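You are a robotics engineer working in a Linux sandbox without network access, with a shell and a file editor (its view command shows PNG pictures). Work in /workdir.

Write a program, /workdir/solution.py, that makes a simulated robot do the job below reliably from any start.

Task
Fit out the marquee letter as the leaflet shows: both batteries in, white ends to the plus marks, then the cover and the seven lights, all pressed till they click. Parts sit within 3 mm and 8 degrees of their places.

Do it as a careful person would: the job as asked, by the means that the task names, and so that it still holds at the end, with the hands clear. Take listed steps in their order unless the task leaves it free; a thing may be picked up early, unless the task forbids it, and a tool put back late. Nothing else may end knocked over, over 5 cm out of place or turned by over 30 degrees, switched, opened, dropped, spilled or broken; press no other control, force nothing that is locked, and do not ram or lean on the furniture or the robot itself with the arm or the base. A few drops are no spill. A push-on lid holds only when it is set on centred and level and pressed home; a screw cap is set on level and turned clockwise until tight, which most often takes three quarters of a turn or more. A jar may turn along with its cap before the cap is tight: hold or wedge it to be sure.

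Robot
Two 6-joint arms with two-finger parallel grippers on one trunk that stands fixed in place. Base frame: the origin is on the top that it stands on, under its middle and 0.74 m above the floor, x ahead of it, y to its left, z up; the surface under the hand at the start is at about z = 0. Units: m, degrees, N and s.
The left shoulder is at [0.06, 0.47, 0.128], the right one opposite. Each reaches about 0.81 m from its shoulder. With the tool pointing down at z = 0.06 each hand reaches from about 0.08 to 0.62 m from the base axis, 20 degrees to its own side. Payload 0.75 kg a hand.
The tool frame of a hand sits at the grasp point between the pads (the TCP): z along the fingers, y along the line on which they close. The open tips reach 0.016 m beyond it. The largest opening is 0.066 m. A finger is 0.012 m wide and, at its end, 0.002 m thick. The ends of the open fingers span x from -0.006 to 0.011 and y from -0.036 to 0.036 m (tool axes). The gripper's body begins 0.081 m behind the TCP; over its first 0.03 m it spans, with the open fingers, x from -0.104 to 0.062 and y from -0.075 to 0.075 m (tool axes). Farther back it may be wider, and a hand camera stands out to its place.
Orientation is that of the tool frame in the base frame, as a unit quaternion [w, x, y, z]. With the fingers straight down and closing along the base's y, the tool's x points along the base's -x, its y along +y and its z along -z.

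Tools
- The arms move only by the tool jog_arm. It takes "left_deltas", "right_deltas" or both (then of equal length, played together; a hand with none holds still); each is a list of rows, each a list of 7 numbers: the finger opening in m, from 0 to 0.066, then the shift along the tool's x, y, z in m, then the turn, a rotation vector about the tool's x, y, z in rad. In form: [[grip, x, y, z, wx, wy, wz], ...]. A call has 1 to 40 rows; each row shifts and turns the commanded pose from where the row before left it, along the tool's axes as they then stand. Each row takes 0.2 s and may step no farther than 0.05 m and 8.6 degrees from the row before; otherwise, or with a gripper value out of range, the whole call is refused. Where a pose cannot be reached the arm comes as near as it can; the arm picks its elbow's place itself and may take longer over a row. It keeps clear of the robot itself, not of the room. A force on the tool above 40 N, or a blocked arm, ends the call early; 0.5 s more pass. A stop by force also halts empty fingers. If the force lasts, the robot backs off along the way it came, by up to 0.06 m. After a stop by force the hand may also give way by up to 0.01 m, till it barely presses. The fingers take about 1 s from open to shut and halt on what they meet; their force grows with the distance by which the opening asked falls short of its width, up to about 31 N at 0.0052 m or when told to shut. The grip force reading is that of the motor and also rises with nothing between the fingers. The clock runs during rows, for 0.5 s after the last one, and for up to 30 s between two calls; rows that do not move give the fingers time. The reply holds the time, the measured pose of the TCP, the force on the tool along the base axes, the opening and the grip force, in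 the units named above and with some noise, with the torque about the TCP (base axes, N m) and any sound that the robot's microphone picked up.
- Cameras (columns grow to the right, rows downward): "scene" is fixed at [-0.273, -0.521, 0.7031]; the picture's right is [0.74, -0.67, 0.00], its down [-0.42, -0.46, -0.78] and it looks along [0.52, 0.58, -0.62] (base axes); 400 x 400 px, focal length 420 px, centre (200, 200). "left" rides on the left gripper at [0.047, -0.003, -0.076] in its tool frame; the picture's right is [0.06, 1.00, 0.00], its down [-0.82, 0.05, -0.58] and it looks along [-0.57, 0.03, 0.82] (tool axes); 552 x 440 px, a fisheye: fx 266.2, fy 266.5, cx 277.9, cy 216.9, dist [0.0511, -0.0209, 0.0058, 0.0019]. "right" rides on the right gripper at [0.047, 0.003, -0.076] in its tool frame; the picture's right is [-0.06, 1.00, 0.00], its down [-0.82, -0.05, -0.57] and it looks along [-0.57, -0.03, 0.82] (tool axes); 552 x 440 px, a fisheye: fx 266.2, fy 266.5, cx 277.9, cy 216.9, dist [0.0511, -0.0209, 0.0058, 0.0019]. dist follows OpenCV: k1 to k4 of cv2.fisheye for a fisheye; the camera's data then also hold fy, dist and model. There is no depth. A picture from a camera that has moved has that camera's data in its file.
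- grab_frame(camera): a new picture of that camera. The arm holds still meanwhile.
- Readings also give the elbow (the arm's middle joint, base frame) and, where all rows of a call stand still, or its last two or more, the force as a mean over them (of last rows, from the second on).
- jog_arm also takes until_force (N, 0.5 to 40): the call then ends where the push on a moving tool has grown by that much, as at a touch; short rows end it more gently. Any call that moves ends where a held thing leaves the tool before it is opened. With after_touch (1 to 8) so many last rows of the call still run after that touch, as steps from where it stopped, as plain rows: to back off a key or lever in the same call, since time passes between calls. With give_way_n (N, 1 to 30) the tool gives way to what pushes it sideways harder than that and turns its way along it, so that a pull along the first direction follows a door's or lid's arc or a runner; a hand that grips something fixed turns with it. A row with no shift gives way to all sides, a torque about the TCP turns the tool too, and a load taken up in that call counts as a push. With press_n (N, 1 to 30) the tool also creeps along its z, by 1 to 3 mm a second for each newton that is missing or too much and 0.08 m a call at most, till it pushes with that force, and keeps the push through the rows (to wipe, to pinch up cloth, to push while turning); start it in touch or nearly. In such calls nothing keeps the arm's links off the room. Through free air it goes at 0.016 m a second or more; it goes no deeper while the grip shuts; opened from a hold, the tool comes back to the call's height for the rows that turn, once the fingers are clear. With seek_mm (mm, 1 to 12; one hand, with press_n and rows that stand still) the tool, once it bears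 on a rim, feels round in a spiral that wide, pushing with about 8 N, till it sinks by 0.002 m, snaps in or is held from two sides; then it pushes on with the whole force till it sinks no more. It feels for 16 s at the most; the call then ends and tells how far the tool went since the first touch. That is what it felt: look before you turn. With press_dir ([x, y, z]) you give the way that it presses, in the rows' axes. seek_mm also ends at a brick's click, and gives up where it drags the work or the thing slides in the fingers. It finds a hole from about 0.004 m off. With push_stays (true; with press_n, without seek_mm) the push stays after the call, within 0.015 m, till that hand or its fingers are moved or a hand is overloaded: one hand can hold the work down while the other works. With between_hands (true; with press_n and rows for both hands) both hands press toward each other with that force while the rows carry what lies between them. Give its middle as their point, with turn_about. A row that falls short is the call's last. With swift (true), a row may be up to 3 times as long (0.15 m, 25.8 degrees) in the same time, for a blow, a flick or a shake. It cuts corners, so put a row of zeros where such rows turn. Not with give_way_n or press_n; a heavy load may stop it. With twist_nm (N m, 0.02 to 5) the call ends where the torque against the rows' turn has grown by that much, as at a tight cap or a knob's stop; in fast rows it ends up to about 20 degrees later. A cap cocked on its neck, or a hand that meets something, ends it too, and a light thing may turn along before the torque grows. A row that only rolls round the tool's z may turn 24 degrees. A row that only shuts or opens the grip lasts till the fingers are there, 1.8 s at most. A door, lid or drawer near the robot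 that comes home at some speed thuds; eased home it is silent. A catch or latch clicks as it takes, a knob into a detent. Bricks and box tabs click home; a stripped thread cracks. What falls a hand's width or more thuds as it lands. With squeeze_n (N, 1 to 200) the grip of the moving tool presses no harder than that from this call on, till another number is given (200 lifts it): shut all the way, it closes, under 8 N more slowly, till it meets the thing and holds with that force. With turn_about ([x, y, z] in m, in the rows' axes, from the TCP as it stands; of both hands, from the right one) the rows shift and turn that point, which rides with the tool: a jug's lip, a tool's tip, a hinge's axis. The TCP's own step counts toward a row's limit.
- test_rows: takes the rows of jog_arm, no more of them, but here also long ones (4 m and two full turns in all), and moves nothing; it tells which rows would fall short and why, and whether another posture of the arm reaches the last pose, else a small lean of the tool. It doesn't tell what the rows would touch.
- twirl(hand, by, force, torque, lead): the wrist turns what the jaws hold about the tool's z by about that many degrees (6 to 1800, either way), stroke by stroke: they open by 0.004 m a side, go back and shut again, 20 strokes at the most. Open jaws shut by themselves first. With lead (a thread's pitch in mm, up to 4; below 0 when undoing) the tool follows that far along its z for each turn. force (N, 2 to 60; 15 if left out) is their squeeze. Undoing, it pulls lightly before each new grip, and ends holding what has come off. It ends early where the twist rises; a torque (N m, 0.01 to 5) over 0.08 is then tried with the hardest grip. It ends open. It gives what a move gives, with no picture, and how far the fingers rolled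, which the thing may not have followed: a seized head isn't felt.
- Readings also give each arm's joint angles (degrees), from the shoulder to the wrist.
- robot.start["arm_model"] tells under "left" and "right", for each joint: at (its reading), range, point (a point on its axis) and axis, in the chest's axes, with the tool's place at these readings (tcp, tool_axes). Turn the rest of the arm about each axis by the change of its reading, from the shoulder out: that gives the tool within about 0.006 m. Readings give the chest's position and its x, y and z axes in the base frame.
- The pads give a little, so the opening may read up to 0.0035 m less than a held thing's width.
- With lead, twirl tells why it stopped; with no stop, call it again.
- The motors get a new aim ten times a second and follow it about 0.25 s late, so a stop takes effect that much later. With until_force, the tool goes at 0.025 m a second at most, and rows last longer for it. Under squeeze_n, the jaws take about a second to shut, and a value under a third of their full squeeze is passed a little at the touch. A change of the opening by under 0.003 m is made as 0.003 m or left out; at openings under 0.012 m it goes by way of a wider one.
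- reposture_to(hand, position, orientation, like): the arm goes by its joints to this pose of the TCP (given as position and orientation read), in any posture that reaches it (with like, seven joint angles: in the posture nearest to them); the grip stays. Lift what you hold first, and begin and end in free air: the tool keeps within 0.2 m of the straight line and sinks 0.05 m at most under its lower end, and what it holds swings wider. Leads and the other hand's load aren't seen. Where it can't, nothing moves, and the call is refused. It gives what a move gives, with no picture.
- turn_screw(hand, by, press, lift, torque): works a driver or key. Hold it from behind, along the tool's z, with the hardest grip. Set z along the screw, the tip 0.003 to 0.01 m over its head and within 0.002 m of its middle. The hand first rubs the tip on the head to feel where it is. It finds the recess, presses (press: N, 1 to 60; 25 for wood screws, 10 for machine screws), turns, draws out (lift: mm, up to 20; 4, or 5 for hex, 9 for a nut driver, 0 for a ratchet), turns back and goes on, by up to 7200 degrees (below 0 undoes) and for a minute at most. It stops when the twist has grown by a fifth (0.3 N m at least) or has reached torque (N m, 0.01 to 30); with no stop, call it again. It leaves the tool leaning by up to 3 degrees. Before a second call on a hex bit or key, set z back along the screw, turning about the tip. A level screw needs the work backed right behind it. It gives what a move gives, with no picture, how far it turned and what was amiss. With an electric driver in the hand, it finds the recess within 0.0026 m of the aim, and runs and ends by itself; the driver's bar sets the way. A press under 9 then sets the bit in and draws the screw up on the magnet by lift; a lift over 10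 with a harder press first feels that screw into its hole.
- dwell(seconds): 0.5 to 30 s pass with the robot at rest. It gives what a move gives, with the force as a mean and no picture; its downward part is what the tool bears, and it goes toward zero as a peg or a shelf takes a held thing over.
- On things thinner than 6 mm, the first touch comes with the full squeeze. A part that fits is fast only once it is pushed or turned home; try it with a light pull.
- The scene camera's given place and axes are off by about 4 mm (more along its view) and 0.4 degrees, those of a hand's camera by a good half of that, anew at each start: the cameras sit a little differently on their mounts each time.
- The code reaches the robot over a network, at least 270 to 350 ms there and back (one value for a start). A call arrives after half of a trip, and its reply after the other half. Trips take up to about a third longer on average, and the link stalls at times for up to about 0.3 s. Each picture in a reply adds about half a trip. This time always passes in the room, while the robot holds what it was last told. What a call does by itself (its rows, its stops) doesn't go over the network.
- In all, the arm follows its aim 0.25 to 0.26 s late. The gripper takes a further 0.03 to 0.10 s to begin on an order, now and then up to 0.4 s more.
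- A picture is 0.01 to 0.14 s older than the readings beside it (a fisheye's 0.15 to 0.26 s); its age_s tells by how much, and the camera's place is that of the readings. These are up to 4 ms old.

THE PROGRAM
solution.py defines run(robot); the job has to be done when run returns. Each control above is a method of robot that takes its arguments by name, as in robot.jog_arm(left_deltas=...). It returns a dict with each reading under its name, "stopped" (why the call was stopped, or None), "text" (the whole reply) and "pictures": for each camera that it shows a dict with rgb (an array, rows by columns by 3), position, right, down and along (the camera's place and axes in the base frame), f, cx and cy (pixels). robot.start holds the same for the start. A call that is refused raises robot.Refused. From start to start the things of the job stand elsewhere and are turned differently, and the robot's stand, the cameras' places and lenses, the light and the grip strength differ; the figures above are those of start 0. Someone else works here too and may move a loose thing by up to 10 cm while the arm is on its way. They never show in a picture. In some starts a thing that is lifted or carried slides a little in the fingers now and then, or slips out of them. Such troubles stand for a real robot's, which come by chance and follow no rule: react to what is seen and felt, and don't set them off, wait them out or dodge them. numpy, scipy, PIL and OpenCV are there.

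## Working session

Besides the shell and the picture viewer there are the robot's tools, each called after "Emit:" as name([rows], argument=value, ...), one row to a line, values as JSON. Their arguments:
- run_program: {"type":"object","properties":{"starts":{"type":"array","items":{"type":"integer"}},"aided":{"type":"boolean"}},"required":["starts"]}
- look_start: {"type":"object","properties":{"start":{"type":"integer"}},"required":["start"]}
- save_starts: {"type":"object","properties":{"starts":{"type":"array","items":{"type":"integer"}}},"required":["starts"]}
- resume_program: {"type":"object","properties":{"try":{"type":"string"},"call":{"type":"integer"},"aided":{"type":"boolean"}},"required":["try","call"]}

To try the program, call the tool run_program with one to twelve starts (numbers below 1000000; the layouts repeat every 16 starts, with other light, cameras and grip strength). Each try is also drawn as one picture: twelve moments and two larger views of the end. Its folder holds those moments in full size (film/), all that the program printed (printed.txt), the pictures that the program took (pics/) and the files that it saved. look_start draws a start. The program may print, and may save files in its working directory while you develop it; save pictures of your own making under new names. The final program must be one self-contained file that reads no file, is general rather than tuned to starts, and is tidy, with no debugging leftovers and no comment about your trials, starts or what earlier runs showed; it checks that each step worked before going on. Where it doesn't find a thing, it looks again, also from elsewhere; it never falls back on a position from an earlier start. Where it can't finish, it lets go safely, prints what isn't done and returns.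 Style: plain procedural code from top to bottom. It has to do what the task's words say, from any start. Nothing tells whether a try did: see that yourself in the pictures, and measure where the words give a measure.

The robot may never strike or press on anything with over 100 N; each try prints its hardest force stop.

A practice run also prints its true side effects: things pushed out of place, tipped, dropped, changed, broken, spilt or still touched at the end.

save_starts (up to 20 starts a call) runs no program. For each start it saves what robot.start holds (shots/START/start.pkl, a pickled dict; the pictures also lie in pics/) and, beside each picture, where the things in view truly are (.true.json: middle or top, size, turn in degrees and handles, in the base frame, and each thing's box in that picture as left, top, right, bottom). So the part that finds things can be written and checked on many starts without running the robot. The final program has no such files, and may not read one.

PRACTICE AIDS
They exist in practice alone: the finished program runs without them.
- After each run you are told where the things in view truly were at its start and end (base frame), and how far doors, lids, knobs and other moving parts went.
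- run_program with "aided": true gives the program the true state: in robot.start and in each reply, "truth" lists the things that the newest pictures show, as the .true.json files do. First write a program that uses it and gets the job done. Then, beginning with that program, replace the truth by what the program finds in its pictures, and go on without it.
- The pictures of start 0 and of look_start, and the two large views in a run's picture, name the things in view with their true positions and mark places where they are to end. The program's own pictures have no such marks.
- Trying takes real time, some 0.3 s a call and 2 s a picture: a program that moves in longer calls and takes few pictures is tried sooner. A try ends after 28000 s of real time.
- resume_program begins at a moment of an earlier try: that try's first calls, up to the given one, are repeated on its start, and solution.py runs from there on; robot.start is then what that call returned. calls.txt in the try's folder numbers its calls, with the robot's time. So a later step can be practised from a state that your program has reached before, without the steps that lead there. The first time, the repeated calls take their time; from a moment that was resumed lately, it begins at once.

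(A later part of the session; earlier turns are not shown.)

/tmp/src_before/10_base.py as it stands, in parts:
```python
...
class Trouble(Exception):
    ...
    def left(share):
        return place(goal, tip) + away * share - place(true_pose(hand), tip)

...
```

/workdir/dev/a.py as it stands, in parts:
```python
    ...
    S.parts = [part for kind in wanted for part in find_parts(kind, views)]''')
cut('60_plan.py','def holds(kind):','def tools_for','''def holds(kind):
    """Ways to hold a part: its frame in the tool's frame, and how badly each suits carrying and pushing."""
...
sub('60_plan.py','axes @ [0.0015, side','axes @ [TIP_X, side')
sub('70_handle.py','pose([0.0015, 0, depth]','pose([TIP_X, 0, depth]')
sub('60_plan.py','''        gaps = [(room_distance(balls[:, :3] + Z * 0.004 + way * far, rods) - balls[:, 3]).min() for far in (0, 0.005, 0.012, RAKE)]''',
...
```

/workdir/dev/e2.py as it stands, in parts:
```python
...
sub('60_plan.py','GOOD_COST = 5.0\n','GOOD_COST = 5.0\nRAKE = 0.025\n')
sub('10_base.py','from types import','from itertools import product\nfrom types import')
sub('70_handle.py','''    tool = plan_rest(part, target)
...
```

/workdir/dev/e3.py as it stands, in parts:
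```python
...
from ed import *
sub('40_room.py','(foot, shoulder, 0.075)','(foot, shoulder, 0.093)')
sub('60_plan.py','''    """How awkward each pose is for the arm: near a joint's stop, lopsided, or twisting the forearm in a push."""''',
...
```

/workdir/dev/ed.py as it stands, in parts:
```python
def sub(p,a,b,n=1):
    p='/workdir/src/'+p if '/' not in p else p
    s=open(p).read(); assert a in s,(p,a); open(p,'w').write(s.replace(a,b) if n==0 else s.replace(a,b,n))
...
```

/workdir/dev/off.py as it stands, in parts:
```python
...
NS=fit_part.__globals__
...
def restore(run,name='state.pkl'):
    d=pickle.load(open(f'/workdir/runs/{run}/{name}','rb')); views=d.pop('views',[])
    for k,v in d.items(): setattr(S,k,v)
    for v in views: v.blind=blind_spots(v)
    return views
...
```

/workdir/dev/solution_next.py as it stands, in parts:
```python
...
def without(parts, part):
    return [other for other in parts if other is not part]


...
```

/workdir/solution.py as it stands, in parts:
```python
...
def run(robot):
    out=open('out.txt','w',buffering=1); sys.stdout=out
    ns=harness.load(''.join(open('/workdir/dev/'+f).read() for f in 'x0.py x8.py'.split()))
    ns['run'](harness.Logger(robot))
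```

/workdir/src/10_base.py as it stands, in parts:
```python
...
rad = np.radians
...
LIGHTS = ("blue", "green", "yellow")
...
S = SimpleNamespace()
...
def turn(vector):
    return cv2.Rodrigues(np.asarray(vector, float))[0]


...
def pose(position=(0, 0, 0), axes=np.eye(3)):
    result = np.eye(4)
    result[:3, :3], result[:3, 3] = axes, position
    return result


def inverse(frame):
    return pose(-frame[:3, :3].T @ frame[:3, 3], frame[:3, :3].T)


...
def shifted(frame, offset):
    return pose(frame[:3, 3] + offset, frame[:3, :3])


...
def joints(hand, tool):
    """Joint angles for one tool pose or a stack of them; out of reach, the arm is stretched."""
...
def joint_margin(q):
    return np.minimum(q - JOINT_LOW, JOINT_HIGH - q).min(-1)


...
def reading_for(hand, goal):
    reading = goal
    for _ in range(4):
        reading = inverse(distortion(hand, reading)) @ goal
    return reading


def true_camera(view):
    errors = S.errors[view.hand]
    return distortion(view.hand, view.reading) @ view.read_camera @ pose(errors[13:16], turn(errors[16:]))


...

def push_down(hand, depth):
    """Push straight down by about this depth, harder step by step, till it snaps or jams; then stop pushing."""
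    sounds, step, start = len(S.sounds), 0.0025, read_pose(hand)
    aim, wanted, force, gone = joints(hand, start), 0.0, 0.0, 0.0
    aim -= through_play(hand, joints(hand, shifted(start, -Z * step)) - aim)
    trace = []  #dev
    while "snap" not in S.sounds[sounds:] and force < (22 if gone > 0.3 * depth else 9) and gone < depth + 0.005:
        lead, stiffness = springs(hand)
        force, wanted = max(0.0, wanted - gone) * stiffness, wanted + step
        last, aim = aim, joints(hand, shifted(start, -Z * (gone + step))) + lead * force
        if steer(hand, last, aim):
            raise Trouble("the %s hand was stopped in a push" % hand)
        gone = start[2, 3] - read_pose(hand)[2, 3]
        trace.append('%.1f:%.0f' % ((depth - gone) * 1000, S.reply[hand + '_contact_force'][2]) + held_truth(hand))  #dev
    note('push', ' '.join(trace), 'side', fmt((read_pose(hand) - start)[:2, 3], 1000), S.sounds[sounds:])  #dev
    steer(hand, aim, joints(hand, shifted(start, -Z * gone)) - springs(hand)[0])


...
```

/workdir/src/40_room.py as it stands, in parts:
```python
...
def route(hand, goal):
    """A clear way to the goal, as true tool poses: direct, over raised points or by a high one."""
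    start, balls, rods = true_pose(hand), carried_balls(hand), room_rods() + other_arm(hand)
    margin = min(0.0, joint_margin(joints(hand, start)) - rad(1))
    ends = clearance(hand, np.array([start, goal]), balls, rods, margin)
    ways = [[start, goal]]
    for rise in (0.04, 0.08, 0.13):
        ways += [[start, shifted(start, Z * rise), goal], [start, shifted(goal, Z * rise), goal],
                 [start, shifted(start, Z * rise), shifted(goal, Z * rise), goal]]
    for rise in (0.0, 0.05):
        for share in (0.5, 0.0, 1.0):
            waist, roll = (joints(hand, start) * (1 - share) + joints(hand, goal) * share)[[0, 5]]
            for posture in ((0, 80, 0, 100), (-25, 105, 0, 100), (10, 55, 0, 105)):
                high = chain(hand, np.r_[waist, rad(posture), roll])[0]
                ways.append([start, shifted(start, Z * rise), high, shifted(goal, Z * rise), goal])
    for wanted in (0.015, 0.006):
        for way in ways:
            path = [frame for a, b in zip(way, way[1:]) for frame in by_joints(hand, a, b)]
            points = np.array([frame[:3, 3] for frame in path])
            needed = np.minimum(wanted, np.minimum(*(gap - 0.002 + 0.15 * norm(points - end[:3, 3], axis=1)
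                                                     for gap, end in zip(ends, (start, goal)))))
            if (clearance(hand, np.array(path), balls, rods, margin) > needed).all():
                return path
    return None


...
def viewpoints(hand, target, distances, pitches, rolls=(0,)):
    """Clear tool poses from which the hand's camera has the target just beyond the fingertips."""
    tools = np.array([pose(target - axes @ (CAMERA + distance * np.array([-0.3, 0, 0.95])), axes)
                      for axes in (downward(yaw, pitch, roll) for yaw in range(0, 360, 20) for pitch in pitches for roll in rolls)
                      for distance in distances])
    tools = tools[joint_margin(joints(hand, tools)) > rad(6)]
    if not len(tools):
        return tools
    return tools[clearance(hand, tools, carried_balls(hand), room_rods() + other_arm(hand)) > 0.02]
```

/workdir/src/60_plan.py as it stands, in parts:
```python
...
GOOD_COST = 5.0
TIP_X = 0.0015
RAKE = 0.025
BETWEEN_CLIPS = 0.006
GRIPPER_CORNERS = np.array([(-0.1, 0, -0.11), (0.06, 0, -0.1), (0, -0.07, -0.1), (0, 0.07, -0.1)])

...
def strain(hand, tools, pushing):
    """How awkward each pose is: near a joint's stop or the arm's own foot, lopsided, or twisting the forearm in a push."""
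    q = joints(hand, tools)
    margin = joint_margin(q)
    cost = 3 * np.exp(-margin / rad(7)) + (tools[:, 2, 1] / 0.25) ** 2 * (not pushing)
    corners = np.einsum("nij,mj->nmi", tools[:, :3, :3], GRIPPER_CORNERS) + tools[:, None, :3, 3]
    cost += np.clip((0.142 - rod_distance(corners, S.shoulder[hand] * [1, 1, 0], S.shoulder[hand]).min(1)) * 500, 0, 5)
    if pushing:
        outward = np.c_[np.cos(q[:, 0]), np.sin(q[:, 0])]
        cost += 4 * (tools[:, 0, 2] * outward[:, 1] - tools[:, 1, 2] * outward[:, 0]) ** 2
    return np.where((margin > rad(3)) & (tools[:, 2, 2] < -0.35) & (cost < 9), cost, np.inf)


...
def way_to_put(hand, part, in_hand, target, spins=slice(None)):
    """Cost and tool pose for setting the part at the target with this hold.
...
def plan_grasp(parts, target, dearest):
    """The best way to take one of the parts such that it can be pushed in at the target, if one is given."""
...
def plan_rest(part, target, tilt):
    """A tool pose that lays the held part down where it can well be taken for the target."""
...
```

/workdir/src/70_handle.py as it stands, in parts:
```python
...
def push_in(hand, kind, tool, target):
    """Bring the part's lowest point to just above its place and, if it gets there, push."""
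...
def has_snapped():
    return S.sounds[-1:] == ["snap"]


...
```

```bash
cd /workdir; cat src/70_handle* src/80_run*; cat dev/t_bat.py; cat dev/t_push.py; cat dev/ed.py; cat dev/use.sh
```

```text
# ---------------------------------------------------------------- handling a part

def without(parts, part):
    return [other for other in parts if other is not part]


def see_in_hand(part, twist=0.012, lead=0.15):
    """Measure how the held part, which may have twisted by that much, sits in the fingers.

    It is taken to have slid or swung farther if its outline then fits better by the lead. Gives the picture and the fit.
    """
    view = look(part.hand)
    shots = [(view, inverse(true_tool(view)) @ true_camera(view))]
    frame, quality = fit_part(part.kind, part.in_hand, shots, np.r_[0.0015, 0.001, 0.0015, 0.04, twist, 0.04], shaded=True)
    note('in hand %.2f' % quality, moved(frame, part.in_hand), keep=(view, shots[0][1], part.kind, frame, part.in_hand, S.robot.truth, S.letter))  #dev
    if quality + lead < 0.9:
        sideways, skews = np.cross(Y, part.in_hand[:3, 2]), (0.2, -0.2, 0.42, -0.42) if part.kind in LIGHTS else ()
        slides = [(0, 0, 0), (0.004, 0, 0), (-0.004, 0, 0), (0, 0.004, 0)] + [(0, 0, skew) for skew in skews]
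        guesses = [nudged(part.in_hand, np.r_[x, 0, z, Y * pitch + sideways * skew])
                   for pitch in (0, 0.25, -0.25) for x, z, skew in slides]
        fits = [fit_part(part.kind, guess, shots, np.r_[0.003, 0.001, 0.003, 0.04, 0.2, 0.04], shaded=True) for guess in guesses]
        # A fit must not win merely by hiding some of the part from view.
        length = max(outline_length(part.kind, frame, *shots[0]), 1)
        merits = [fit[1] * min(1.0, outline_length(part.kind, fit[0], *shots[0]) / length) for fit in fits]
        if max(merits) > quality + lead:
            frame, quality = fits[np.argmax(merits)]
            note('SLID %.2f' % quality, moved(frame, part.in_hand))  #dev
    if quality > 0.4:
        part.in_hand = frame
    return view, quality


def see_lying(hand, part, shift, yaw):
    """Fit a part anew that may have shifted and swung by that much; gives how well its outline fits."""
    view = look(hand)
    shots = [(view, true_camera(view))]
    frame, quality = fit_part(part.kind, part.frame, shots, np.r_[[shift] * 3, 0.015, 0.015, yaw], shaded=True)
    note('refit %.2f' % quality, moved(frame, part.frame), keep=(view, true_camera(view), part.kind, frame))  #dev
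    part.frame = frame
    return quality


def come_to(plan):
    """Check that the plan's part is still there and bring the open fingers round it; gives the way back."""
    hand, part, name = plan.hand, plan.part, NAMES[plan.part.kind]
    hold, away = inverse(part.frame) @ plan.tool, -plan.tool[:3, 2] * 0.05
    S.tried.append(plan.tool)
    park(other_hand(hand))
    S.opening[hand] = plan.opening
    travel(hand, shifted(plan.tool, away))
    if see_lying(hand, part, 0.0012, 0.05) < 0.45:
        raise Trouble("the %s is not where it was seen" % name)
    if norm(approach(hand, part.frame @ hold, away * 0.8)) > 0.004:
        back_off(hand, away)
        raise Trouble("the fingers did not get round the %s" % name)
    return away


def rake(parts):
    """Drag one of the parts out into the open with a fingertip."""
    plan = min(map(plan_rake, parts), key=lambda plan: plan.cost)
    if plan.cost == np.inf:
        raise Trouble("no %s can be reached" % NAMES[parts[0].kind])
    note('===== rake', plan.hand, 'cost %.1f' % plan.cost, fmt(plan.way, 1, 2), 'call', S.robot.n)  #dev
    come_to(plan)
    back_off(plan.hand, plan.way * RAKE)
    back_off(plan.hand, Z * 0.05)


def take(grasp):
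    """Grip the part, lift it and see how it sits in the fingers."""
    hand, part, name = grasp.hand, grasp.part, NAMES[grasp.part.kind]
    away = come_to(grasp)
    part.hand, part.in_hand = hand, inverse(true_pose(hand)) @ part.frame
    part.grip = set_fingers(hand, 0.0)
    note('grip %.1f' % (part.grip * 1000))  #dev
    if not -0.0045 < part.grip - width_of(part.kind, grasp.in_hand) < 0.003:
        set_fingers(hand, grasp.opening)
        back_off(hand, away)
        raise Trouble("the fingers missed the %s" % name)
    part.in_hand[1, 3] = grasp.in_hand[1, 3]
    S.held, S.parts = part, without(S.parts, part)
    back_off(hand, Z * 0.05)
    if see_in_hand(part)[1] < 0.4:
        raise Trouble("the %s cannot be made out in the fingers" % name)


def release(spare):
    """Open the fingers a little and draw them away from the part."""
    part, S.held = S.held, None
    tool = true_pose(part.hand)
    part.frame = tool @ part.in_hand
    S.parts.append(part)
    set_fingers(part.hand, width_of(part.kind, part.in_hand) + spare)
    back_off(part.hand, -tool[:3, 2] * 0.05)


def lay_down(target):
    """Lay the held part on the board, so that it can be taken for the target in a better way."""
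    part = S.held
    for tilt in rad([0, 25, -25, 50, -50, 75]):
        tool = plan_rest(part, target, tilt)
        if tool is not None:
            break
    else:
        raise Trouble("there is no room to lay the %s down" % NAMES[part.kind])
    travel(part.hand, shifted(tool, Z * 0.035))
    approach(part.hand, tool, Z * 0.03)
    release(0.008)
    if see_lying(part.hand, part, 0.002, 0.15) < 0.6:
        raise Trouble("the %s did not stay where it was laid" % NAMES[part.kind])


def let_go(target):
    """Put the held part down in any case: on a free place if there is one, else on what is below it."""
    try:
        lay_down(target)
    except Trouble as trouble:
        print(trouble)
    if S.held:
        hand = S.held.hand
        balls = part_balls(S.held.kind, true_pose(hand) @ S.held.in_hand)
        height = min(ball[2] - ball[3] - ground(ball[:3]) for ball in balls)
        play(hand, straight(read_pose(hand), shifted(read_pose(hand), -Z * max(height, 0)), 0.005), until_force=12)
        release(0.008)


def misfit(kind, frame, target):
    """How far a part is beside its place, how far above it, and by what angle it is turned from it."""
    offset = frame[:3, 3] - target[:3, 3]
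    angle = np.arccos(np.clip(frame[:3, 2] @ target[:3, 2], -1, 1))
    if kind == "cover":
        angle = max(angle, np.arccos(min(1.0, abs(frame[:3, 0] @ target[:3, 0]))))
    return norm(offset[:2]), offset[2], angle


def is_started(part, target):
    """Whether the part lies in the mouth of its place, so that a push from above takes it home."""
    limits = {"cover": (0.0025, 0.003, rad(3.5)), "battery": (0.003, 0.007, rad(12))}.get(part.kind, (0.002, 0.0015, rad(7)))
    return all(np.less(misfit(part.kind, part.frame, target), limits))


def looks_seated(job, views):
    """Whether the pictures show the job's part in its place."""
    target = S.letter @ job.spot
    shots = best_shots(views, target[:3, 3], 3, 0.004)
    if not shots:
        return False
    frame, quality = fit_part(job.kind, target, shots, np.repeat((0.002, 0.05), 3), shaded=True)
    beside, above, angle = misfit(job.kind, frame, target)
    note('seated %.2f' % quality, fmt((beside, above), 1000), '%.0f' % np.degrees(angle), keep=(*shots[0], job.kind, frame))  #dev
    return quality > 0.35 and beside < 0.004 and above < 0.003 and angle < rad(8)


def place_seen(view, spot):
    """Where a part's place is, by this picture if it shows the letter well enough."""
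    if sight_letter(view, true_camera(view), (7, 4, 3, 2)):
        seen = true_camera(view) @ inverse(S.sightings[-1].seen_from) @ spot
        note('local', moved(seen, S.letter @ spot))  #dev
        return shifted(S.letter @ spot, np.clip((seen - S.letter @ spot)[:3, 3], -0.0012, 0.0012))
    note('no sighting')  #dev
    return S.letter @ spot


def push_in(hand, kind, tool, target):
    """Bring the part's lowest point to just above its place and, if it gets there, push."""
    gap = {"battery": 0.0075, "cover": 0.007}.get(kind, 0.011)
    tip = place(inverse(tool) @ target, Z * STEM_END * (kind in LIGHTS))
    left = approach(hand, shifted(tool, Z * gap), Z * (0.035 - gap), tip)
    if norm(left[:2]) < 0.003:
        push_down(hand, gap - left[2])


def has_snapped():
    return S.sounds[-1:] == ["snap"]


def set_in(spot):
    """Set the held part in its place and push it till it snaps; if it only gets started, leave it there.

    A part that jams is drawn out again. The camera judges distance least well, so later tries go a little nearer and farther.
    """
    part, hand = S.held, S.held.hand
    for attempt, farther in enumerate((0.0, 0.0, 0.002, -0.002)):
        tool = way_to_put(hand, part, part.in_hand, S.letter @ spot)[1]
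        if tool is None:
            break
        # From a little to the side, the cover hides the box, which is as dark as itself.
        travel(hand, shifted(tool, Z * 0.037 + tool[:3, 0] * 0.018 * (part.kind == "cover")))
        view, quality = see_in_hand(part, lead=0.08 if attempt and part.kind in LIGHTS else 0.15)
        target = place_seen(view, spot)
        tool = way_to_put(hand, part, part.in_hand, target, alike(tools_for(part.kind, target, part.in_hand), tool))[1]
        note('put', None if tool is None else fmt(np.degrees(joints(hand, tool)), 1, 0) + ' z ' + fmt(tool[:3, 2], 1, 2))  #dev
        if tool is None or quality < 0.4:
            continue
        offset = unit((tool[:3, :3] @ -CAMERA) * [1, 1, 0]) * farther
        push_in(hand, part.kind, shifted(tool, offset), shifted(target, offset))
        known = has_snapped() or see_in_hand(part, 0.05)[1] > 0.4 or part.kind == "cover"
        part.frame = true_pose(hand) @ part.in_hand
        note('left at', known, fmt(misfit(part.kind, part.frame, target), 1000)) if not has_snapped() else 0  #dev
        if has_snapped() or (known and is_started(part, target)):
            if part.kind == "battery":
                ease_up(hand)
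            release(0.003)
            return
        S.tried.append(tool)
        back_off(hand, Z * 0.03)
    else:
        raise Trouble("the %s does not get into its place" % NAMES[part.kind])
    lay_down(S.letter @ spot)


def press_home(job):
    """Push the part in the job's place home with the fingertips; tells whether they came to rest on it."""
    kind, part = job.kind, SimpleNamespace(frame=S.letter @ job.spot)
    opening, depth = 0.006, 0.016 + {"battery": 0.0063, "cover": HANDLE_TOP}.get(kind, 0.01)
    axes = {"battery": [swing(Z, X), swing(Z, -X)], "cover": [UPRIGHT]}.get(kind, [np.eye(3)])
    tools = np.concatenate([tools_for(kind, part.frame, pose([TIP_X, 0, depth], turn(Y * rad(pitch)) @ turned))
                            for turned in axes for pitch in (0, -10, 10)])
    ways = {hand: best_tool(hand, tools, strain(hand, tools, True) + 100 * (1 + tools[:, 2, 2]), opening, room_rods(part), -0.001)
            for hand in HANDS}
    hand = min(HANDS, key=lambda side: ways[side][0])
    tool = ways[hand][1]
    if tool is None:
        raise Trouble("no hand can press on the %s" % NAMES[kind])
    note('===== press', hand, 'call', S.robot.n)  #dev
    park(other_hand(hand))
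    S.opening[hand] = opening
    travel(hand, shifted(tool, Z * 0.045))
    target = place_seen(look(hand), job.spot)
    tool = shifted(tool, (target - part.frame)[:3, 3])
    push_in(hand, kind, tool, target)
    rests = abs(true_pose(hand)[2, 3] - tool[2, 3]) < 0.004
    back_off(hand, Z * 0.05)
    return rests


# ---------------------------------------------------------------- the job

def list_jobs():
    """What goes where, in the leaflet's order; a spot is the part's frame in the letter's frame."""
    listed = [("battery", pose([BOX_X + x, 0, 0.048], swing(Z, -Y))) for x in (-0.012, 0.012)]
    listed.append(("cover", pose([BOX_X, 0, BOX_TOP + 0.003], turn(Z * np.pi / 2))))
    listed += [(kind, pose([x, y, SOCKET_TOP + COLLAR_END + 0.0009], UPRIGHT)) for kind, x, y in SOCKETS]
    return [SimpleNamespace(kind=kind, spot=spot, done=False, sounds=[], presses=0) for kind, spot in listed]


def begin(robot):
    S.robot, S.reply, S.sounds, S.jobs = robot, robot.start, [], list_jobs()
    S.letter, S.sightings, S.calibrated = None, [], []
    S.parts, S.held, S.tried, S.surveys, S.surveyed = [], None, [], 0, False
    chest = pose(robot.start["chest position"], np.array(robot.start["chest axes"]).T)
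    S.shoulder = {hand: place(chest, robot.start["arm_model"][hand]["point"][1]) for hand in HANDS}
    S.mount = {hand: inverse(read_pose(hand)) @ read_camera(robot.start["pictures"][hand]) for hand in HANDS}
    S.errors = {hand: np.zeros(len(ARM_SPREAD)) for hand in HANDS}
    S.opening = {hand: WIDEST for hand in HANDS}
    S.slack = {hand: np.zeros(6) for hand in HANDS}


def bring(job, parts, dearest):
    """Take a part that is in the way, else the handiest, and set it in or lay it down anew; gives the hand that did it."""
    target = S.letter @ job.spot
    on_letter = [part for part in parts if ground(part.frame[:3, 3]) >= FACE_TOP]
    if on_letter and plan_grasp(on_letter, None, np.inf):
        parts = on_letter
    direct = plan_grasp(parts, target, dearest)
    grasp = direct or plan_grasp(parts, None, np.inf)
    if grasp is None:
        if job.kind != "cover":
            rake(parts)
        raise Trouble("no %s could be gripped where it lay" % NAMES[job.kind])
    note('=====', job.kind, grasp.hand, 'cost %.1f' % grasp.cost, 'direct' if direct else 'RELAY', 'call', S.robot.n)  #dev
    take(grasp)
    if direct:
        set_in(job.spot)
    else:
        lay_down(target)
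    return grasp.hand


def try_job(job, dearest):
    """One try at a job: it is done once its part has snapped in and is seen or felt in its place."""
    target = S.letter @ job.spot
    parts = [part for part in S.parts if part.kind == job.kind]
    if has_snapped() or (job.presses < 2 and any(is_started(part, target) for part in parts)):
        job.presses += 1
        in_place = press_home(job)
        if has_snapped() and not in_place:
            S.sounds.clear()
            raise Trouble("the %s is not in its place" % NAMES[job.kind])
    elif parts:
        job.presses = 0
        hand = bring(job, parts, dearest)
        in_place = has_snapped() and looks_seated(job, [look(hand)])
    else:
        raise Trouble("no %s is to be seen" % NAMES[job.kind])
    job.done = in_place and has_snapped()
    if job.done:
        S.parts = [part for part in S.parts if norm(part.frame[:3, 3] - target[:3, 3]) > 0.012]
    elif S.sounds[-1:] == ["pop"] and job.presses == 0:
        raise Trouble("a part was heard to come loose")


def do_job(job):
    """Try till the job is done, looking the table over anew after any trouble."""
    S.sounds = job.sounds
    for attempt in range(12):
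        try:
            if S.held:
                let_go(S.letter @ job.spot)
            if not S.surveyed:
                survey()
            try_job(job, GOOD_COST + attempt)
        except (Trouble, S.robot.Refused) as trouble:
            print(trouble)
            S.surveyed = False
        if job.done:
            return
    raise Trouble("the %s would not go in" % NAMES[job.kind])


def inspect():
    """Look at the finished letter; a part that is not seen in its place, or may have come loose, is not done."""
    park("left")
    S.opening["right"] = WIDEST
    views = look_at("right", place(S.letter, [(0.04, -0.04, FACE_TOP), (0.04, 0.04, FACE_TOP), (-0.06, 0, FACE_TOP)]), 0.2)
    loosened = any("pop" in job.sounds for job in S.jobs)
    for job in S.jobs:
        if job.kind != "battery" and (loosened or not looks_seated(job, views)):
            job.done = False


def finish():
    """Let go, take both hands clear and tell what is not done."""
    for hand in HANDS:
        try:
            if S.held:
                let_go(S.letter @ next(job.spot for job in S.jobs if not job.done))
            park(hand)
        except (Trouble, S.robot.Refused) as trouble:
            print(trouble)
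    missing = [NAMES[job.kind] for job in S.jobs if not job.done]
    print("not fitted: " + ", ".join(missing) if missing else "all parts are fitted")


def run(robot):
    begin(robot)
    try:
        for job in S.jobs:
            do_job(job)
        inspect()
        for job in S.jobs:
            if not job.done:
                do_job(job)
    except (Trouble, robot.Refused) as trouble:
        print(trouble)
    finish()
import sys; sys.path.insert(0,'/workdir/dev')
from off import *
import glob,time
from multiprocessing import Pool
NS['note']=lambda *a,**k:None
def one(run):
    f='survey%d.pkl'%min(int(f.split('survey')[1][:-4]) for f in glob.glob('/workdir/runs/%s/survey*'%run)); restore(run,f); out=[]
    for job in S.jobs[:2]:
        T=S.letter@job.spot; mine=[p for p in S.parts if p.kind=='battery']; b=plan_grasp(mine,T,GOOD_COST); tag=''
        if b is None:
            b=plan_grasp(mine,None,np.inf); p=b.part; p.hand=b.hand; p.in_hand=b.in_hand; S.parts=without(S.parts,p); tool=plan_rest(p,T,0.0); tag='RE '
            p.frame=tool@p.in_hand; b=plan_grasp([p],T,GOOD_COST)
        if b is None: out.append(tag+'NONE'); break
        tool=way_to_put(b.hand,b.part,b.in_hand,T)[1]
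        out.append('%s%s %.1f z[%s] m%.0f'%(tag,b.hand[0],b.cost,fmt(tool[:3,2],1,2),np.degrees(joint_margin(joints(b.hand,tool)))))
        S.parts=[q for q in S.parts if q is not b.part]; job.done=True
    return int(run.split('start')[1])%16,run,' | '.join(out)
runs={}
for r in sorted(glob.glob('/workdir/runs/02[234]_*')+glob.glob('/workdir/runs/032_*')): runs[int(r.split('start')[1])%16]=r.split('/')[-1]
for l in sorted(Pool(4).map(one,list(runs.values()))): print(*l)
import sys,glob,re,numpy as np
rows=[]
for pat in sys.argv[1:]:
  for f in sorted(glob.glob('/workdir/runs/%s*/out.txt'%pat)):
    kind=None;q=None;n=0
    for l in open(f):
        w=l.split()
        if l.startswith('====='): kind=w[1]; hand=w[2]; n=0; q=None
        elif l.startswith('put') and w[1]!='None': q=[float(x) for x in w[1:7]]; z=[float(x) for x in w[8:11]]
        elif l.startswith('approach'): ap=[float(x) for x in w[2:5]]
        elif l.startswith('push') and kind in('blue','green','yellow') and q:
            i=w.index('side'); side=np.array([float(w[i+1]),float(w[i+2])]); n+=1
            tr=[re.match(r'(-?[\d.]+):(-?\d+)',t).groups() for t in w[1:i]]
            fw=np.array(z[:2])/np.linalg.norm(z[:2])
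            rows.append((f.split('/')[-2],hand,n,q,z,side@fw,np.cross(np.r_[fw,0],np.r_[side,0])[2],'snap' in l,len(tr),max(int(t[1]) for t in tr),float(tr[-1][0]),np.array(ap[:2])@fw))
print(len(rows),'pushes',sum(not r[7] for r in rows),'missed')
q5=np.array([r[3][4] for r in rows]); q4=np.abs([r[3][3] for r in rows]); fw=np.array([r[5] for r in rows]); sd=np.array([r[6] for r in rows]); ok=np.array([r[7] for r in rows]); F=np.array([r[9] for r in rows])
for a,b in((0,25),(25,30),(30,35),(35,42),(42,50),(50,60),(60,75),(75,130)):
  for c,d in((0,25),(25,50),(50,180)):
    m=(q5>=a)&(q5<b)&(q4>=c)&(q4<d)
    if m.any(): print('q5 %d-%d q4 %d-%d n %d miss %d fwd %.1f+-%.1f side %.1f+-%.1f F %.0f'%(a,b,c,d,m.sum(),(~ok[m]).sum(),fw[m].mean(),fw[m].std(),sd[m].mean(),sd[m].std(),F[m].mean()))
for r in rows:
    if not r[7]: print(r[0],r[1][0],r[2],r[3],'fwd %.1f side %.1f left %.1f ap %.1f'%(r[5],r[6],r[10],r[11]))
def sub(p,a,b,n=1):
    p='/workdir/src/'+p if '/' not in p else p
    s=open(p).read(); assert a in s,(p,a); open(p,'w').write(s.replace(a,b) if n==0 else s.replace(a,b,n))
def cut(p,a,b,new):
    p='/workdir/src/'+p if '/' not in p else p
    s=open(p).read(); i=s.index(a); j=s.index(b,i) if b else len(s); open(p,'w').write(s[:i]+new+s[j:])
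#!/bin/bash
# make solution.py a logging wrapper round src/*.py plus an optional extra file
cat > /workdir/solution.py <<EOT
import sys; sys.path.insert(0,'/workdir/dev')
import harness
def run(robot):
    out=open('out.txt','w',buffering=1); sys.stdout=out
    ns=harness.load(''.join(open('/workdir/dev/'+f).read() for f in '$*'.split()))
    ns['run'](harness.Logger(robot))
EOT
```

```bash
cd /workdir; ls runs | tail -12; for s in 114 130; do d=$(ls -d runs/050*start$s); echo $d; grep -n -m1 -A24 '===== battery' $d/out.txt | cut -c1-260; done; grep -n -i 'reach' runs/050*/out.txt | cut -c1-250 | head -20; cat dev/off.py
```

```text
046_start117
047_start117
048_start117
049_start102
050_start102
050_start114
050_start117
050_start123
050_start124
050_start130
050_start133
050_start91
runs/050_start114
3:===== battery left cost 2.2 direct call 60
4-refit 0.87 [0.3 -0.6 -0.5 | 0.5 -0.2 0.0] k0
5-approach 8 0.3 0.3 -1.3 a0.1
6-grip 12.9
7-in hand 0.43 [-0.3 -0.2 -0.1 | -0.0 0.4 0.1] k1
8-SLID 0.96 [1.3 -0.3 -1.9 | 0.0 4.5 0.3]
9-  !! call 74 None left hand out of reach, approached as far as the arm can: row 33 (row 33: the arm is stretched; short by 0.003
10-in hand 0.96 [0.0 0.1 0.1 | -0.0 0.4 -0.1] k2
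11-local [0.8 -1.1 5.2 | -1.6 -0.7 -0.1]
12-put -67 58 29 -7 102 -157 z -0.17 0.09 -0.98
13-approach 6 -0.6 -0.5 0.8 a7.3
14-push 5.8:3 5.7:4 5.0:7 2.0:11 side 0.6 -0.4 ['snap']
15-ease 0.0 0.1 0.1
16-seated 0.96 0.3 -0.1 5 k3
17-===== battery left cost 2.4 direct call 93
18-refit 0.85 [0.6 0.3 -0.5 | -0.1 0.0 0.3] k4
19-approach 7 0.5 0.0 -0.9 a0.3
20-grip 12.9
21-in hand 1.00 [-0.7 0.1 1.6 | 0.0 0.0 -0.6] k5
22-in hand 0.96 [0.0 0.0 0.1 | 0.0 0.1 0.0] k6
23-local [-0.0 -0.8 -0.5 | 0.1 -0.2 0.3]
24-put -71 46 52 9 80 19 z 0.17 -0.00 -0.99
25-approach 6 -0.7 0.2 0.2 a0.3
26-push 5.4:6 5.0:6 1.8:7 side 0.8 0.7 ['snap']
27-ease 0.0 0.1 -0.1
runs/050_start130
3:===== battery left cost 2.2 direct call 61
4-refit 0.87 [-0.5 -0.5 -0.2 | 0.5 -0.2 -0.3] k0
5-approach 6 -0.6 0.1 -0.3 a0.1
6-grip 12.7
7-in hand 0.48 [-0.1 -0.2 -0.7 | -0.0 0.1 0.3] k1
8-SLID 0.95 [2.2 -0.6 -2.9 | 0.0 6.3 0.2]
9-rest 252 2.7240145745001505
10-approach 7 0.6 -0.4 1.9 a0.3
11-refit 1.00 [-0.2 1.4 -1.2 | -0.5 0.3 0.0] k2
12-===== battery left cost 2.1 direct call 83
13-refit 1.00 [0.2 0.2 -0.3 | -0.3 0.2 0.1] k3
14-approach 8 0.0 0.3 -0.9 a0.2
15-grip 12.7
16-in hand 0.95 [0.0 -0.5 0.6 | 0.0 0.5 -0.2] k4
17-in hand 0.91 [-0.0 -0.0 0.0 | -0.0 0.5 0.3] k5
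18-local [0.1 0.3 -0.4 | -0.0 -0.1 -0.1]
19-put -63 59 28 -18 103 -155 z -0.34 0.02 -0.94
20-approach 6 0.3 0.5 -0.9 a2.4
21-push 5.9:4 5.2:8 4.7:6 3.3:8 0.6:7 side 0.0 -1.1 ['snap']
22-ease -0.2 1.4 0.6
23-seated 0.96 3.8 1.1 2 k6
24-===== battery left cost 2.3 direct call 117
25-refit 0.88 [0.0 0.7 -0.6 | -0.1 0.0 0.2] k7
26-approach 8 0.7 -0.4 0.6 a0.3
27-grip 12.7
runs/050_start114/out.txt:9:  !! call 74 None left hand out of reach, approached as far as the arm can: row 33 (row 33: the arm is stretched; short by 0.003
import sys,os; sys.path.insert(0,'/workdir/dev')
import harness, pickle, cv2, numpy as np
os.chdir('/tmp'); globals().update({k:v for k,v in harness.load(open('/workdir/dev/x0.py').read()).items() if not k.startswith('__')})
np.set_printoptions(precision=2,suppress=True,linewidth=200)
def save(n,im): cv2.imwrite('/workdir/v/'+n+'.png',np.clip(im,0,255).astype(np.uint8)[...,::-1])
def grid(ims,cols):
    ims=list(ims)
    while len(ims)%cols: ims.append(np.zeros_like(ims[0]))
    return np.vstack([np.hstack(ims[i:i+cols]) for i in range(0,len(ims),cols)])
def virt(v,cam,c,half,n=400,up=Z,pts=()):
    """a virtual pinhole view centred on c"""
    z=unit(c-cam[:3,3]); x=unit(np.cross(z,up)); y=np.cross(z,x); s=np.linspace(-half,half,n)
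    P=c+s[None,:,None]*x+s[:,None,None]*y; uv=project(v,cam,P).astype(np.float32)
    im=np.ascontiguousarray(cv2.remap(v.rgb,uv[...,0],uv[...,1],cv2.INTER_CUBIC))
    for Q,col in pts:
        d=np.asarray(Q)-cam[:3,3]; d=d/(d@z)[:,None]*norm(c-cam[:3,3])+cam[:3,3]-c
        for a,b in zip(d@x,d@y): cv2.circle(im,(int(round((a/half+1)*(n-1)/2)),int(round((b/half+1)*(n-1)/2))),1,col,-1)
    return im
import harness as _h
NS=fit_part.__globals__
def overlay(kind,F,v,cam,half=.035,n=360,up=Z):
    pts=[(place(F,p[0]),(255,0,0) if nm=='white' else (255,0,255)) for nm,p in outline(kind,place(inverse(F),cam[:3,3])) if len(p[0])]
    return virt(v,cam,F[:3,3],half,n,up,pts)
def resid(kind,F,shots):
    out={}
    for v,cam in shots:
        for i,(nm,(p,inw,t)) in enumerate(outline(kind,place(inverse(F),cam[:3,3]))):
            if not len(p): continue
            P=place(F,p); u,nn=image_normals(v,cam,P,inw@F[:3,:3].T,t@F[:3,:3].T); o,f=find_edges(v,nm,u,nn,2.5,3.5)
            out.setdefault(i,[]).extend((-o*norm(P-cam[:3,3],axis=1)/266*1000)[f])
    return {i:(len(a),round(float(np.median(a)),2),round(float(np.std(a)),2)) for i,a in out.items() if len(a)}
def restore(run,name='state.pkl'):
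    d=pickle.load(open(f'/workdir/runs/{run}/{name}','rb')); views=d.pop('views',[])
    for k,v in d.items(): setattr(S,k,v)
    for v in views: v.blind=blind_spots(v)
    return views
def kept(run):
    f=open(f'/workdir/runs/{run}/keep.pkl','rb'); out=[]
    while True:
        try: out.append(pickle.load(f))
        except EOFError: return out
def sheet(run,ids,name='a',half=.03,n=300,cols=4):
    K=kept(run); ims=[]
    for i in ids:
        v,cam,kind,F=K[i][:4]; im=overlay(kind,F,v,cam,.05 if kind=='cover' else half,n,up=-cam[:3,1]); cv2.putText(im,'k%d'%i,(3,14),0,.5,(255,255,0),1); ims.append(im)
    save(name,grid(ims,cols))
```

```bash
cd /workdir; python - <<'E'
import glob,re,numpy as np
rows={}
for f in sorted(glob.glob('runs/0[2-5]*/out.txt')):
    n=int(f.split('/')[1][:3])
    if n<26: continue
    kind=None; press=False
    for l in open(f):
        w=l.split()
        if l.startswith('====='):
            press=w[1]=='press'
            if not press: kind=w[1]
        elif l.startswith('push'):
            i=w.index('side'); tr=[re.match(r'(-?[\d.]+):(-?\d+)',t).groups() for t in w[1:i]]
            k='light' if kind in('blue','green','yellow') else kind
            rows.setdefault((k,press,'snap' in l),[]).append((len(tr),max(int(t[1]) for t in tr) if tr else 0,float(tr[-1][0]) if tr else 0,f.split('/')[1]))
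for k,v in sorted(rows.items(),key=str):
    a=np.array([x[:3] for x in v],float)
    print(k,len(v),'steps',np.percentile(a[:,0],[0,10,50,90,97,100]),'F',np.percentile(a[:,1],[0,10,50,90,97,100]),'left',np.percentile(a[:,2],[0,10,50,90,100]).round(1))
E
```

```text
('battery', False, True) 61 steps [2. 3. 4. 5. 7. 8.] F [ 6.   7.   8.  10.  12.4 14. ] left [-2.7  0.3  1.1  1.9  3.9]
('battery', True, True) 1 steps [6. 6. 6. 6. 6. 6.] F [9. 9. 9. 9. 9. 9.] left [-0.1 -0.1 -0.1 -0.1 -0.1]
('cover', False, False) 5 steps [ 7.   10.2  15.   17.6  17.88 18.  ] F [17.   22.2  31.   32.6  32.88 33.  ] left [0.4 0.6 1.2 4.4 5.2]
('cover', False, True) 29 steps [ 4.   7.   9.  11.2 13.  13. ] F [10.   12.8  16.   18.   19.16 20.  ] left [-1.4 -1.1 -0.5  0.   0.5]
('cover', True, True) 1 steps [9. 9. 9. 9. 9. 9.] F [19. 19. 19. 19. 19. 19.] left [-2.2 -2.2 -2.2 -2.2 -2.2]
('light', False, False) 31 steps [ 8.   9.  10.  13.  19.7 26. ] F [14.  15.  16.  18.  26.2 28. ] left [ 0.2  8.5  9.4 10.3 10.9]
('light', False, True) 203 steps [ 6.  8. 10. 13. 14. 18.] F [ 9. 11. 12. 14. 15. 22.] left [-2.  -0.4  0.4  1.1  2.5]
('light', True, False) 4 steps [ 4.   7.6 16.5 17.  17.  17. ] F [ 2.    7.7  26.5  32.7  32.91 33.  ] left [-28.7 -22.3  -4.2  -0.8  -0.7]
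(None, False, False) 3 steps [ 8.   8.2  9.  17.  18.4 19. ] F [16.  16.2 17.  25.  26.4 27. ] left [3.1 4.3 8.9 9.  9. ]
(None, False, True) 3 steps [7.  7.2 8.  8.  8.  8. ] F [10.  10.2 11.  11.  11.  11. ] left [-1.1 -1.  -0.4 -0.2 -0.1]
```

```bash
cd /workdir; cp -r src /tmp/src_before_A; time python dev/t_bat.py 2>&1 | tail -20; python - <<'E'
import glob,numpy as np
q=[]
for f in sorted(glob.glob('/workdir/runs/0[2-5]*/out.txt')):
    if int(f.split('/')[-2][:3])<22: continue
    L=open(f).read().splitlines()
    for i,l in enumerate(L):
        w=l.split()
        if l.startswith('put') and w[1]!='None':
            a=[x for x in L[i+1:i+3] if x.startswith('approach')]
            loc=[x for x in L[i-2:i] if x.startswith('local')]
            if a: q.append([float(x) for x in w[1:7]]+[float(a[0].split()[-1][1:]), float(loc[0].split()[3]) if loc else np.nan])
q=np.array(q); print(len(q))
for a,b in((20,30),(30,35),(35,40),(40,45),(45,50),(50,60),(60,80),(80,180)):
    m=(q[:,2]>=a)&(q[:,2]<b)
    if m.any(): print(a,b,m.sum(),'angle',np.percentile(q[m,6],[50,90,100]).round(1),'local z',np.nanpercentile(abs(q[m,7]),[50,90,100]).round(1))
E
```

```text
0 032_start96 l 1.7 z[-0.17 0.00 -0.98] m33 | l 1.7 z[0.17 -0.00 -0.98] m36
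1 032_start97 l 1.7 z[-0.17 -0.00 -0.98] m33 | l 1.7 z[0.17 0.00 -0.98] m35
2 032_start98 l 2.2 z[-0.17 0.00 -0.98] m12 | l 2.5 z[0.17 -0.00 -0.98] m20
3 032_start99 l 1.6 z[-0.17 0.00 -0.98] m31 | RE l 1.6 z[0.17 -0.00 -0.98] m34
4 032_start100 l 1.7 z[-0.17 -0.00 -0.98] m44 | l 2.3 z[0.17 0.00 -0.98] m46
5 032_start101 l 1.7 z[-0.17 0.00 -0.98] m22 | l 3.3 z[0.17 -0.00 -0.98] m25
6 032_start102 l 1.8 z[-0.17 0.00 -0.98] m22 | l 1.8 z[0.17 -0.00 -0.98] m25
7 032_start103 l 1.7 z[-0.17 0.00 -0.98] m24 | l 4.3 z[0.17 -0.00 -0.98] m26
8 032_start104 l 1.7 z[-0.17 0.00 -0.98] m44 | l 1.7 z[0.17 -0.00 -0.98] m46
9 032_start105 l 1.6 z[-0.17 0.00 -0.98] m48 | l 1.7 z[0.17 -0.00 -0.98] m44
10 032_start106 l 1.6 z[-0.17 -0.00 -0.98] m33 | l 4.1 z[0.17 0.00 -0.98] m36
11 023_start59 l 1.7 z[-0.17 0.00 -0.98] m35 | RE l 1.9 z[0.17 -0.00 -0.98] m37
12 024_start76 l 1.6 z[-0.17 0.00 -0.98] m36 | l 2.8 z[0.17 -0.00 -0.98] m38
13 023_start61 l 1.7 z[-0.17 -0.00 -0.98] m44 | l 1.8 z[0.17 0.00 -0.98] m46
14 023_start62 l 1.7 z[-0.17 0.00 -0.98] m44 | l 1.8 z[0.17 -0.00 -0.98] m46
15 032_start95 l 1.6 z[-0.17 -0.00 -0.98] m37 | l 1.6 z[0.17 0.00 -0.98] m41
568
20 30 2 angle [4.8 6.8 7.3] local z [2.8 4.7 5.2]
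40 45 4 angle [0.6 1.7 2.2] local z [0.3 0.4 0.4]
45 50 4 angle [0.5 1.6 2. ] local z [0.2 0.4 0.5]
50 60 30 angle [0.3 1.2 1.6] local z [0.3 0.6 0.8]
60 80 108 angle [0.3 0.5 0.9] local z [0.3 0.5 0.6]
80 180 420 angle [0.3 0.5 1.1] local z [0.2 0.4 2.1]
real	0m11.871s
user	0m21.879s
sys	0m0.454s
```

```bash
cd /workdir; python - <<'E'
import sys; sys.path.insert(0,'dev')
from ed import *
sub('10_base.py','''def true_camera(view):''','''def read_joints(hand, tools):
    """The joint angles, as they would be read, that put the hand truly at these poses."""
    errors, foot = S.errors[hand], pose(S.shoulder[hand])
    tilt = foot @ pose(errors[:3], turn(errors[3:6])) @ inverse(foot)
    return joints(hand, inverse(tilt) @ tools) - np.r_[0, errors[6:11]]


def true_camera(view):''')
sub('40_room.py','''    q = joints(hand, tools)
    gaps''','''    q = read_joints(hand, tools)
    gaps''')
sub('40_room.py','joint_margin(joints(hand, start)) - rad(1))','joint_margin(read_joints(hand, start)) - rad(1))')
sub('40_room.py','joint_margin(joints(hand, tools)) > rad(6)','joint_margin(read_joints(hand, tools)) > rad(6)')
sub('60_plan.py','''    """How awkward each pose is: near a joint's stop or the arm's own foot, lopsided, or twisting the forearm in a push."""
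    q = joints(hand, tools)
    margin = joint_margin(q)
''','''    """How awkward each pose is: near a joint's stop, full stretch or the arm's foot, lopsided, or twisting the forearm."""
    q = read_joints(hand, tools)
    margin = np.minimum(joint_margin(q), q[:, 2] - STRETCHED)
''')
sub('60_plan.py','RAKE = 0.025\n','RAKE = 0.025\nSTRETCHED = rad(32)\n')
E
cat > dev/t_bat2.py <<'E'
import sys; sys.path.insert(0,'/workdir/dev')
from off import *
import glob,time
from multiprocessing import Pool
NS['note']=lambda *a,**k:None
def one(run):
    f='survey%d.pkl'%min(int(f.split('survey')[1][:-4]) for f in glob.glob('/workdir/runs/%s/survey*'%run)); restore(run,f); out=[]
    for job in S.jobs:
        T=S.letter@job.spot; mine=[p for p in S.parts if p.kind==job.kind]
        if not mine: out.append('NOPART'); continue
        b=plan_grasp(mine,T,GOOD_COST); tag=''
        if b is None:
            b=plan_grasp(mine,None,np.inf)
            if b is None: out.append('NOGRASP'); continue
            p=b.part; p.hand=b.hand; p.in_hand=b.in_hand; S.parts=without(S.parts,p); tool=plan_rest(p,T,0.0); tag='RE '
            if tool is None: out.append('NOREST'); continue
            p.frame=tool@p.in_hand; b=plan_grasp([p],T,GOOD_COST)
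        if b is None: out.append(tag+'NONE'); continue
        tool=way_to_put(b.hand,b.part,b.in_hand,T)[1]
        q=np.degrees(read_joints(b.hand,tool)); q2=np.degrees(joints(b.hand,reading_for(b.hand,tool)))
        out.append('%s%s%.1f e%.0f%s'%(tag,b.hand[0],b.cost,q2[2],'!%.1f'%abs(q-q2).max() if abs(q-q2).max()>1.5 else ''))
        S.parts=[q for q in S.parts if q is not b.part]; job.done=True
    return int(run.split('start')[1])%16,run,' | '.join(out)
runs=[r.split('/')[-1] for p in sys.argv[1:] for r in sorted(glob.glob('/workdir/runs/'+p))]
for l in sorted(Pool(4).map(one,runs)): print(*l)
E
time python dev/t_bat2.py '032_*' '050_*' 023_start59 024_start76 023_start61 023_start62
```

```text
0 032_start96 l1.7 e74 | l1.7 e79 | l0.1 e75 | r0.8 e97 | r2.3 e85 | r2.6 e110 | r0.8 e78 | r1.2 e92 | r2.1 e104 | RE r2.2 e128
1 032_start97 l1.7 e73 | l1.7 e78 | l0.1 e74 | r1.2 e99 | r0.8 e85 | r1.4 e104 | r0.4 e76 | r1.2 e96 | r1.8 e100 | r2.4 e129
2 032_start98 l2.3 e43 | l2.5 e52 | l0.6 e44 | r2.1 e112 | r4.8 e99 | NOREST | r0.4 e81 | r2.6 e99 | RE r1.0 e100 | NOGRASP
2 050_start114 l2.3 e43 | l2.4 e52 | l0.6 e44 | r2.2 e112 | r4.4 e98 | NOREST | r0.4 e81 | r2.6 e100 | RE r1.0 e100 | NOGRASP
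2 050_start130 l2.3 e43 | l2.4 e52 | l0.6 e44 | r2.1 e112 | r4.9 e98 | NOREST | r0.4 e81 | r2.5 e99 | RE r0.9 e99 | NOGRASP
3 032_start99 l1.6 e71 | RE l1.6 e77 | l0.1 e72 | RE r2.3 e104 | r0.5 e87 | RE r2.3 e116 | r0.7 e77 | r2.2 e95 | RE r1.6 e107 | RE r1.6 e124
4 032_start100 l1.7 e93 | l2.3 e96 | l0.0 e93 | r1.7 e99 | r2.5 e93 | RE r1.2 e107 | r0.3 e70 | r1.7 e84 | RE r1.1 e99 | RE r2.7 e125
5 032_start101 l1.7 e53 | l3.8 e60 | l0.2 e54 | r1.5 e109 | r1.3 e96 | r1.7 e118 | r0.6 e89 | r1.2 e104 | r2.1 e115 | RE r2.4 e131
5 050_start117 l1.8 e53 | l3.7 e60 | l0.2 e54 | r1.3 e109 | r1.3 e96 | r1.7 e126 | r0.6 e88 | r1.1 e104 | r2.2 e115 | RE r1.7 e131
5 050_start133 l1.7 e53 | l3.6 e60 | l0.2 e54 | r1.5 e109 | r1.3 e96 | r2.0 e118 | r0.6 e89 | r1.1 e104 | r2.1 e115 | RE r2.4 e131
6 032_start102 l1.8 e54 | l1.8 e61 | l0.2 e55 | r1.8 e116 | r0.8 e97 | r1.6 e119 | r0.6 e89 | r1.1 e107 | r1.4 e108 | r2.7 e139
6 050_start102 l1.8 e54 | l1.7 e61 | l0.2 e55 | r1.8 e116 | r0.8 e97 | r1.8 e119 | r0.6 e89 | r1.3 e102 | r1.2 e108 | r2.9 e139
7 032_start103 l1.7 e57 | l4.2 e62 | l0.1 e57 | r2.9 e130 | r3.4 e112 | RE l0.6 e76 | r1.2 e99 | r1.7 e116 | r3.0 e131 | RE l1.1 e82
8 032_start104 l1.7 e93 | l1.7 e96 | l0.0 e93 | l2.6 e123 | r1.3 e77 | r1.4 e104 | r1.4 e76 | r2.7 e92 | r2.5 e115 | r4.0 e120
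9 032_start105 l1.6 e100 | l1.7 e105 | l0.0 e101 | l1.7 e120 | r0.6 e62 | RE r1.5 e94 | r0.7 e50 | r1.5 e75 | r2.7 e92 | RE r1.5 e101
10 032_start106 l1.6 e74 | l4.1 e80 | l0.1 e75 | r2.7 e104 | r0.8 e87 | r2.3 e123 | r0.6 e77 | r1.3 e94 | r2.9 e103 | r3.4 e130
11 023_start59 l1.7 e79 | RE l1.8 e82 | l0.0 e79 | r1.2 e102 | r1.1 e92 | r2.6 e129 | r1.0 e85 | r1.5 e99 | r3.4 e121 | RE l1.0 e97
11 050_start123 l1.7 e79 | RE l1.6 e82 | l0.0 e79 | r1.2 e102 | r1.5 e92 | r2.9 e129 | r1.0 e85 | r1.5 e99 | r3.3 e108 | RE r2.0 e133
11 050_start91 l1.7 e79 | RE l1.6 e82 | l0.0 e79 | r1.2 e102 | r1.2 e92 | r2.8 e129 | r0.9 e85 | r1.4 e99 | r3.1 e120 | RE l1.0 e97
12 024_start76 l1.6 e80 | l2.9 e84 | l0.0 e80 | r1.2 e101 | r1.3 e89 | RE r3.4 e129 | r0.6 e82 | r1.1 e93 | r1.3 e108 | r3.1 e133
12 050_start124 l1.7 e80 | l2.8 e84 | l0.0 e80 | r1.3 e101 | r1.1 e89 | RE r2.6 e128 | r0.6 e84 | r1.2 e93 | r1.1 e108 | r3.1 e133
13 023_start61 l1.7 e93 | l1.8 e95 | l0.1 e92 | RE r1.6 e99 | r1.7 e82 | RE r1.8 e108 | r0.3 e69 | r0.9 e86 | r2.8 e103 | r2.9 e126
14 023_start62 l1.7 e93 | l1.8 e96 | l0.0 e93 | r1.9 e92 | r1.8 e84 | r2.7 e101 | r1.1 e70 | r1.1 e87 | RE r0.9 e97 | RE r1.1 e109
15 032_start95 l1.6 e82 | l1.6 e89 | l0.0 e84 | r4.1 e83 | r0.9 e70 | r1.1 e91 | r0.5 e56 | r3.0 e81 | RE r0.8 e84 | RE r0.8 e100
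real	2m44.925s
user	5m18.114s
sys	0m0.553s
```

```bash
cd /workdir; python - <<'E'
import sys; sys.path.insert(0,'dev')
from ed import *
sub('10_base.py','def push_down(hand, depth):','def push_down(hand, depth, hardest):')
sub('10_base.py','force < (22 if gone > 0.3 * depth else 9)','force < (hardest if gone > 0.3 * depth else 9)')
sub('10_base.py',"trace.append('%.1f:%.0f' % ((depth - gone) * 1000, S.reply[hand + '_contact_force'][2])","trace.append('%.1f:%.0f/%.0f' % ((depth - gone) * 1000, S.reply[hand + '_contact_force'][2], force)")
sub('70_handle.py','def push_in(hand, kind, tool, target):','def push_in(hand, kind, tool, target, hardest):')
sub('70_handle.py','push_down(hand, gap - left[2])','push_down(hand, gap - left[2], hardest)')
sub('70_handle.py','push_in(hand, part.kind, shifted(tool, offset), shifted(target, offset))','push_in(hand, part.kind, shifted(tool, offset), shifted(target, offset), 15 + attempt if part.kind in LIGHTS else 22)')
sub('70_handle.py','push_in(hand, kind, tool, target)\n    rests','push_in(hand, kind, tool, target, 9 if has_snapped() else 22)\n    rests')
E
grep -n "hardest" src/*; cat dev/x8.py | head -60; cat dev/sum.py; dev/use.sh x0.py x8.py; cat solution.py
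```

```text
src/10_base.py:313:def push_down(hand, depth, hardest):
src/10_base.py:319:    while "snap" not in S.sounds[sounds:] and force < (hardest if gone > 0.3 * depth else 9) and gone < depth + 0.005:
src/70_handle.py:167:def push_in(hand, kind, tool, target, hardest):
src/70_handle.py:173:        push_down(hand, gap - left[2], hardest)
_run=run
def run(robot):
    try: _run(robot)
    finally: dump('state.pkl')
import sys,glob,re
for d in sorted(glob.glob('/workdir/runs/%s*'%sys.argv[1])):
    L=open(d+'/out.txt').read().split('\n'); line=[]
    for l in L:
        if l.startswith('====='): w=l.split(); line.append(' '+w[1][:3]+w[2][0].upper()+('(re)' if 'RELAY' in l else ''))
        elif l.startswith('push'): line.append('+' if 'snap' in l else '[x %s]'%l.split(' side')[0].split()[-1])
        elif l.startswith('seated'):
            w=l.split()
            if float(w[1])<.45 or float(w[2])>3 or float(w[3])>2 or float(w[4])>6: line.append('(%s)'%l)
        elif l.startswith('approach'):
            w=l.split()
            if max(abs(float(x)) for x in w[2:5])>2: line.append('(%s)'%l)
        elif l.startswith('SLID'): line.append('~')
        elif l.startswith('survey'): line.append('{S%d}'%l.count('('))
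        elif l.startswith('  !!') and 'emulated' not in l and not (line and line[-1].startswith('{call')): line.append('{'+l[5:60]+'}')
        elif l.startswith('DROP'): line.append('DROP')
        elif l.startswith(('the ','no ','there ','not ','all ','a part')) and not l.startswith('no sight'): line.append('<'+l+'>')
    p=open(d+'/printed.txt').read().strip().split('\n')
    print(d.split('/')[-1],''.join(line),p[-1][:150])
import sys; sys.path.insert(0,'/workdir/dev')
import harness
def run(robot):
    out=open('out.txt','w',buffering=1); sys.stdout=out
    ns=harness.load(''.join(open('/workdir/dev/'+f).read() for f in 'x0.py x8.py'.split()))
    ns['run'](harness.Logger(robot))
```

```bash
cd /workdir; sed -i 's/9 if has_snapped() else 22/12 if has_snapped() else 22/' src/70_handle.py; grep -n "has_snapped() else 22" src/*
```

```text
src/70_handle.py:234:    push_in(hand, kind, tool, target, 12 if has_snapped() else 22)
```

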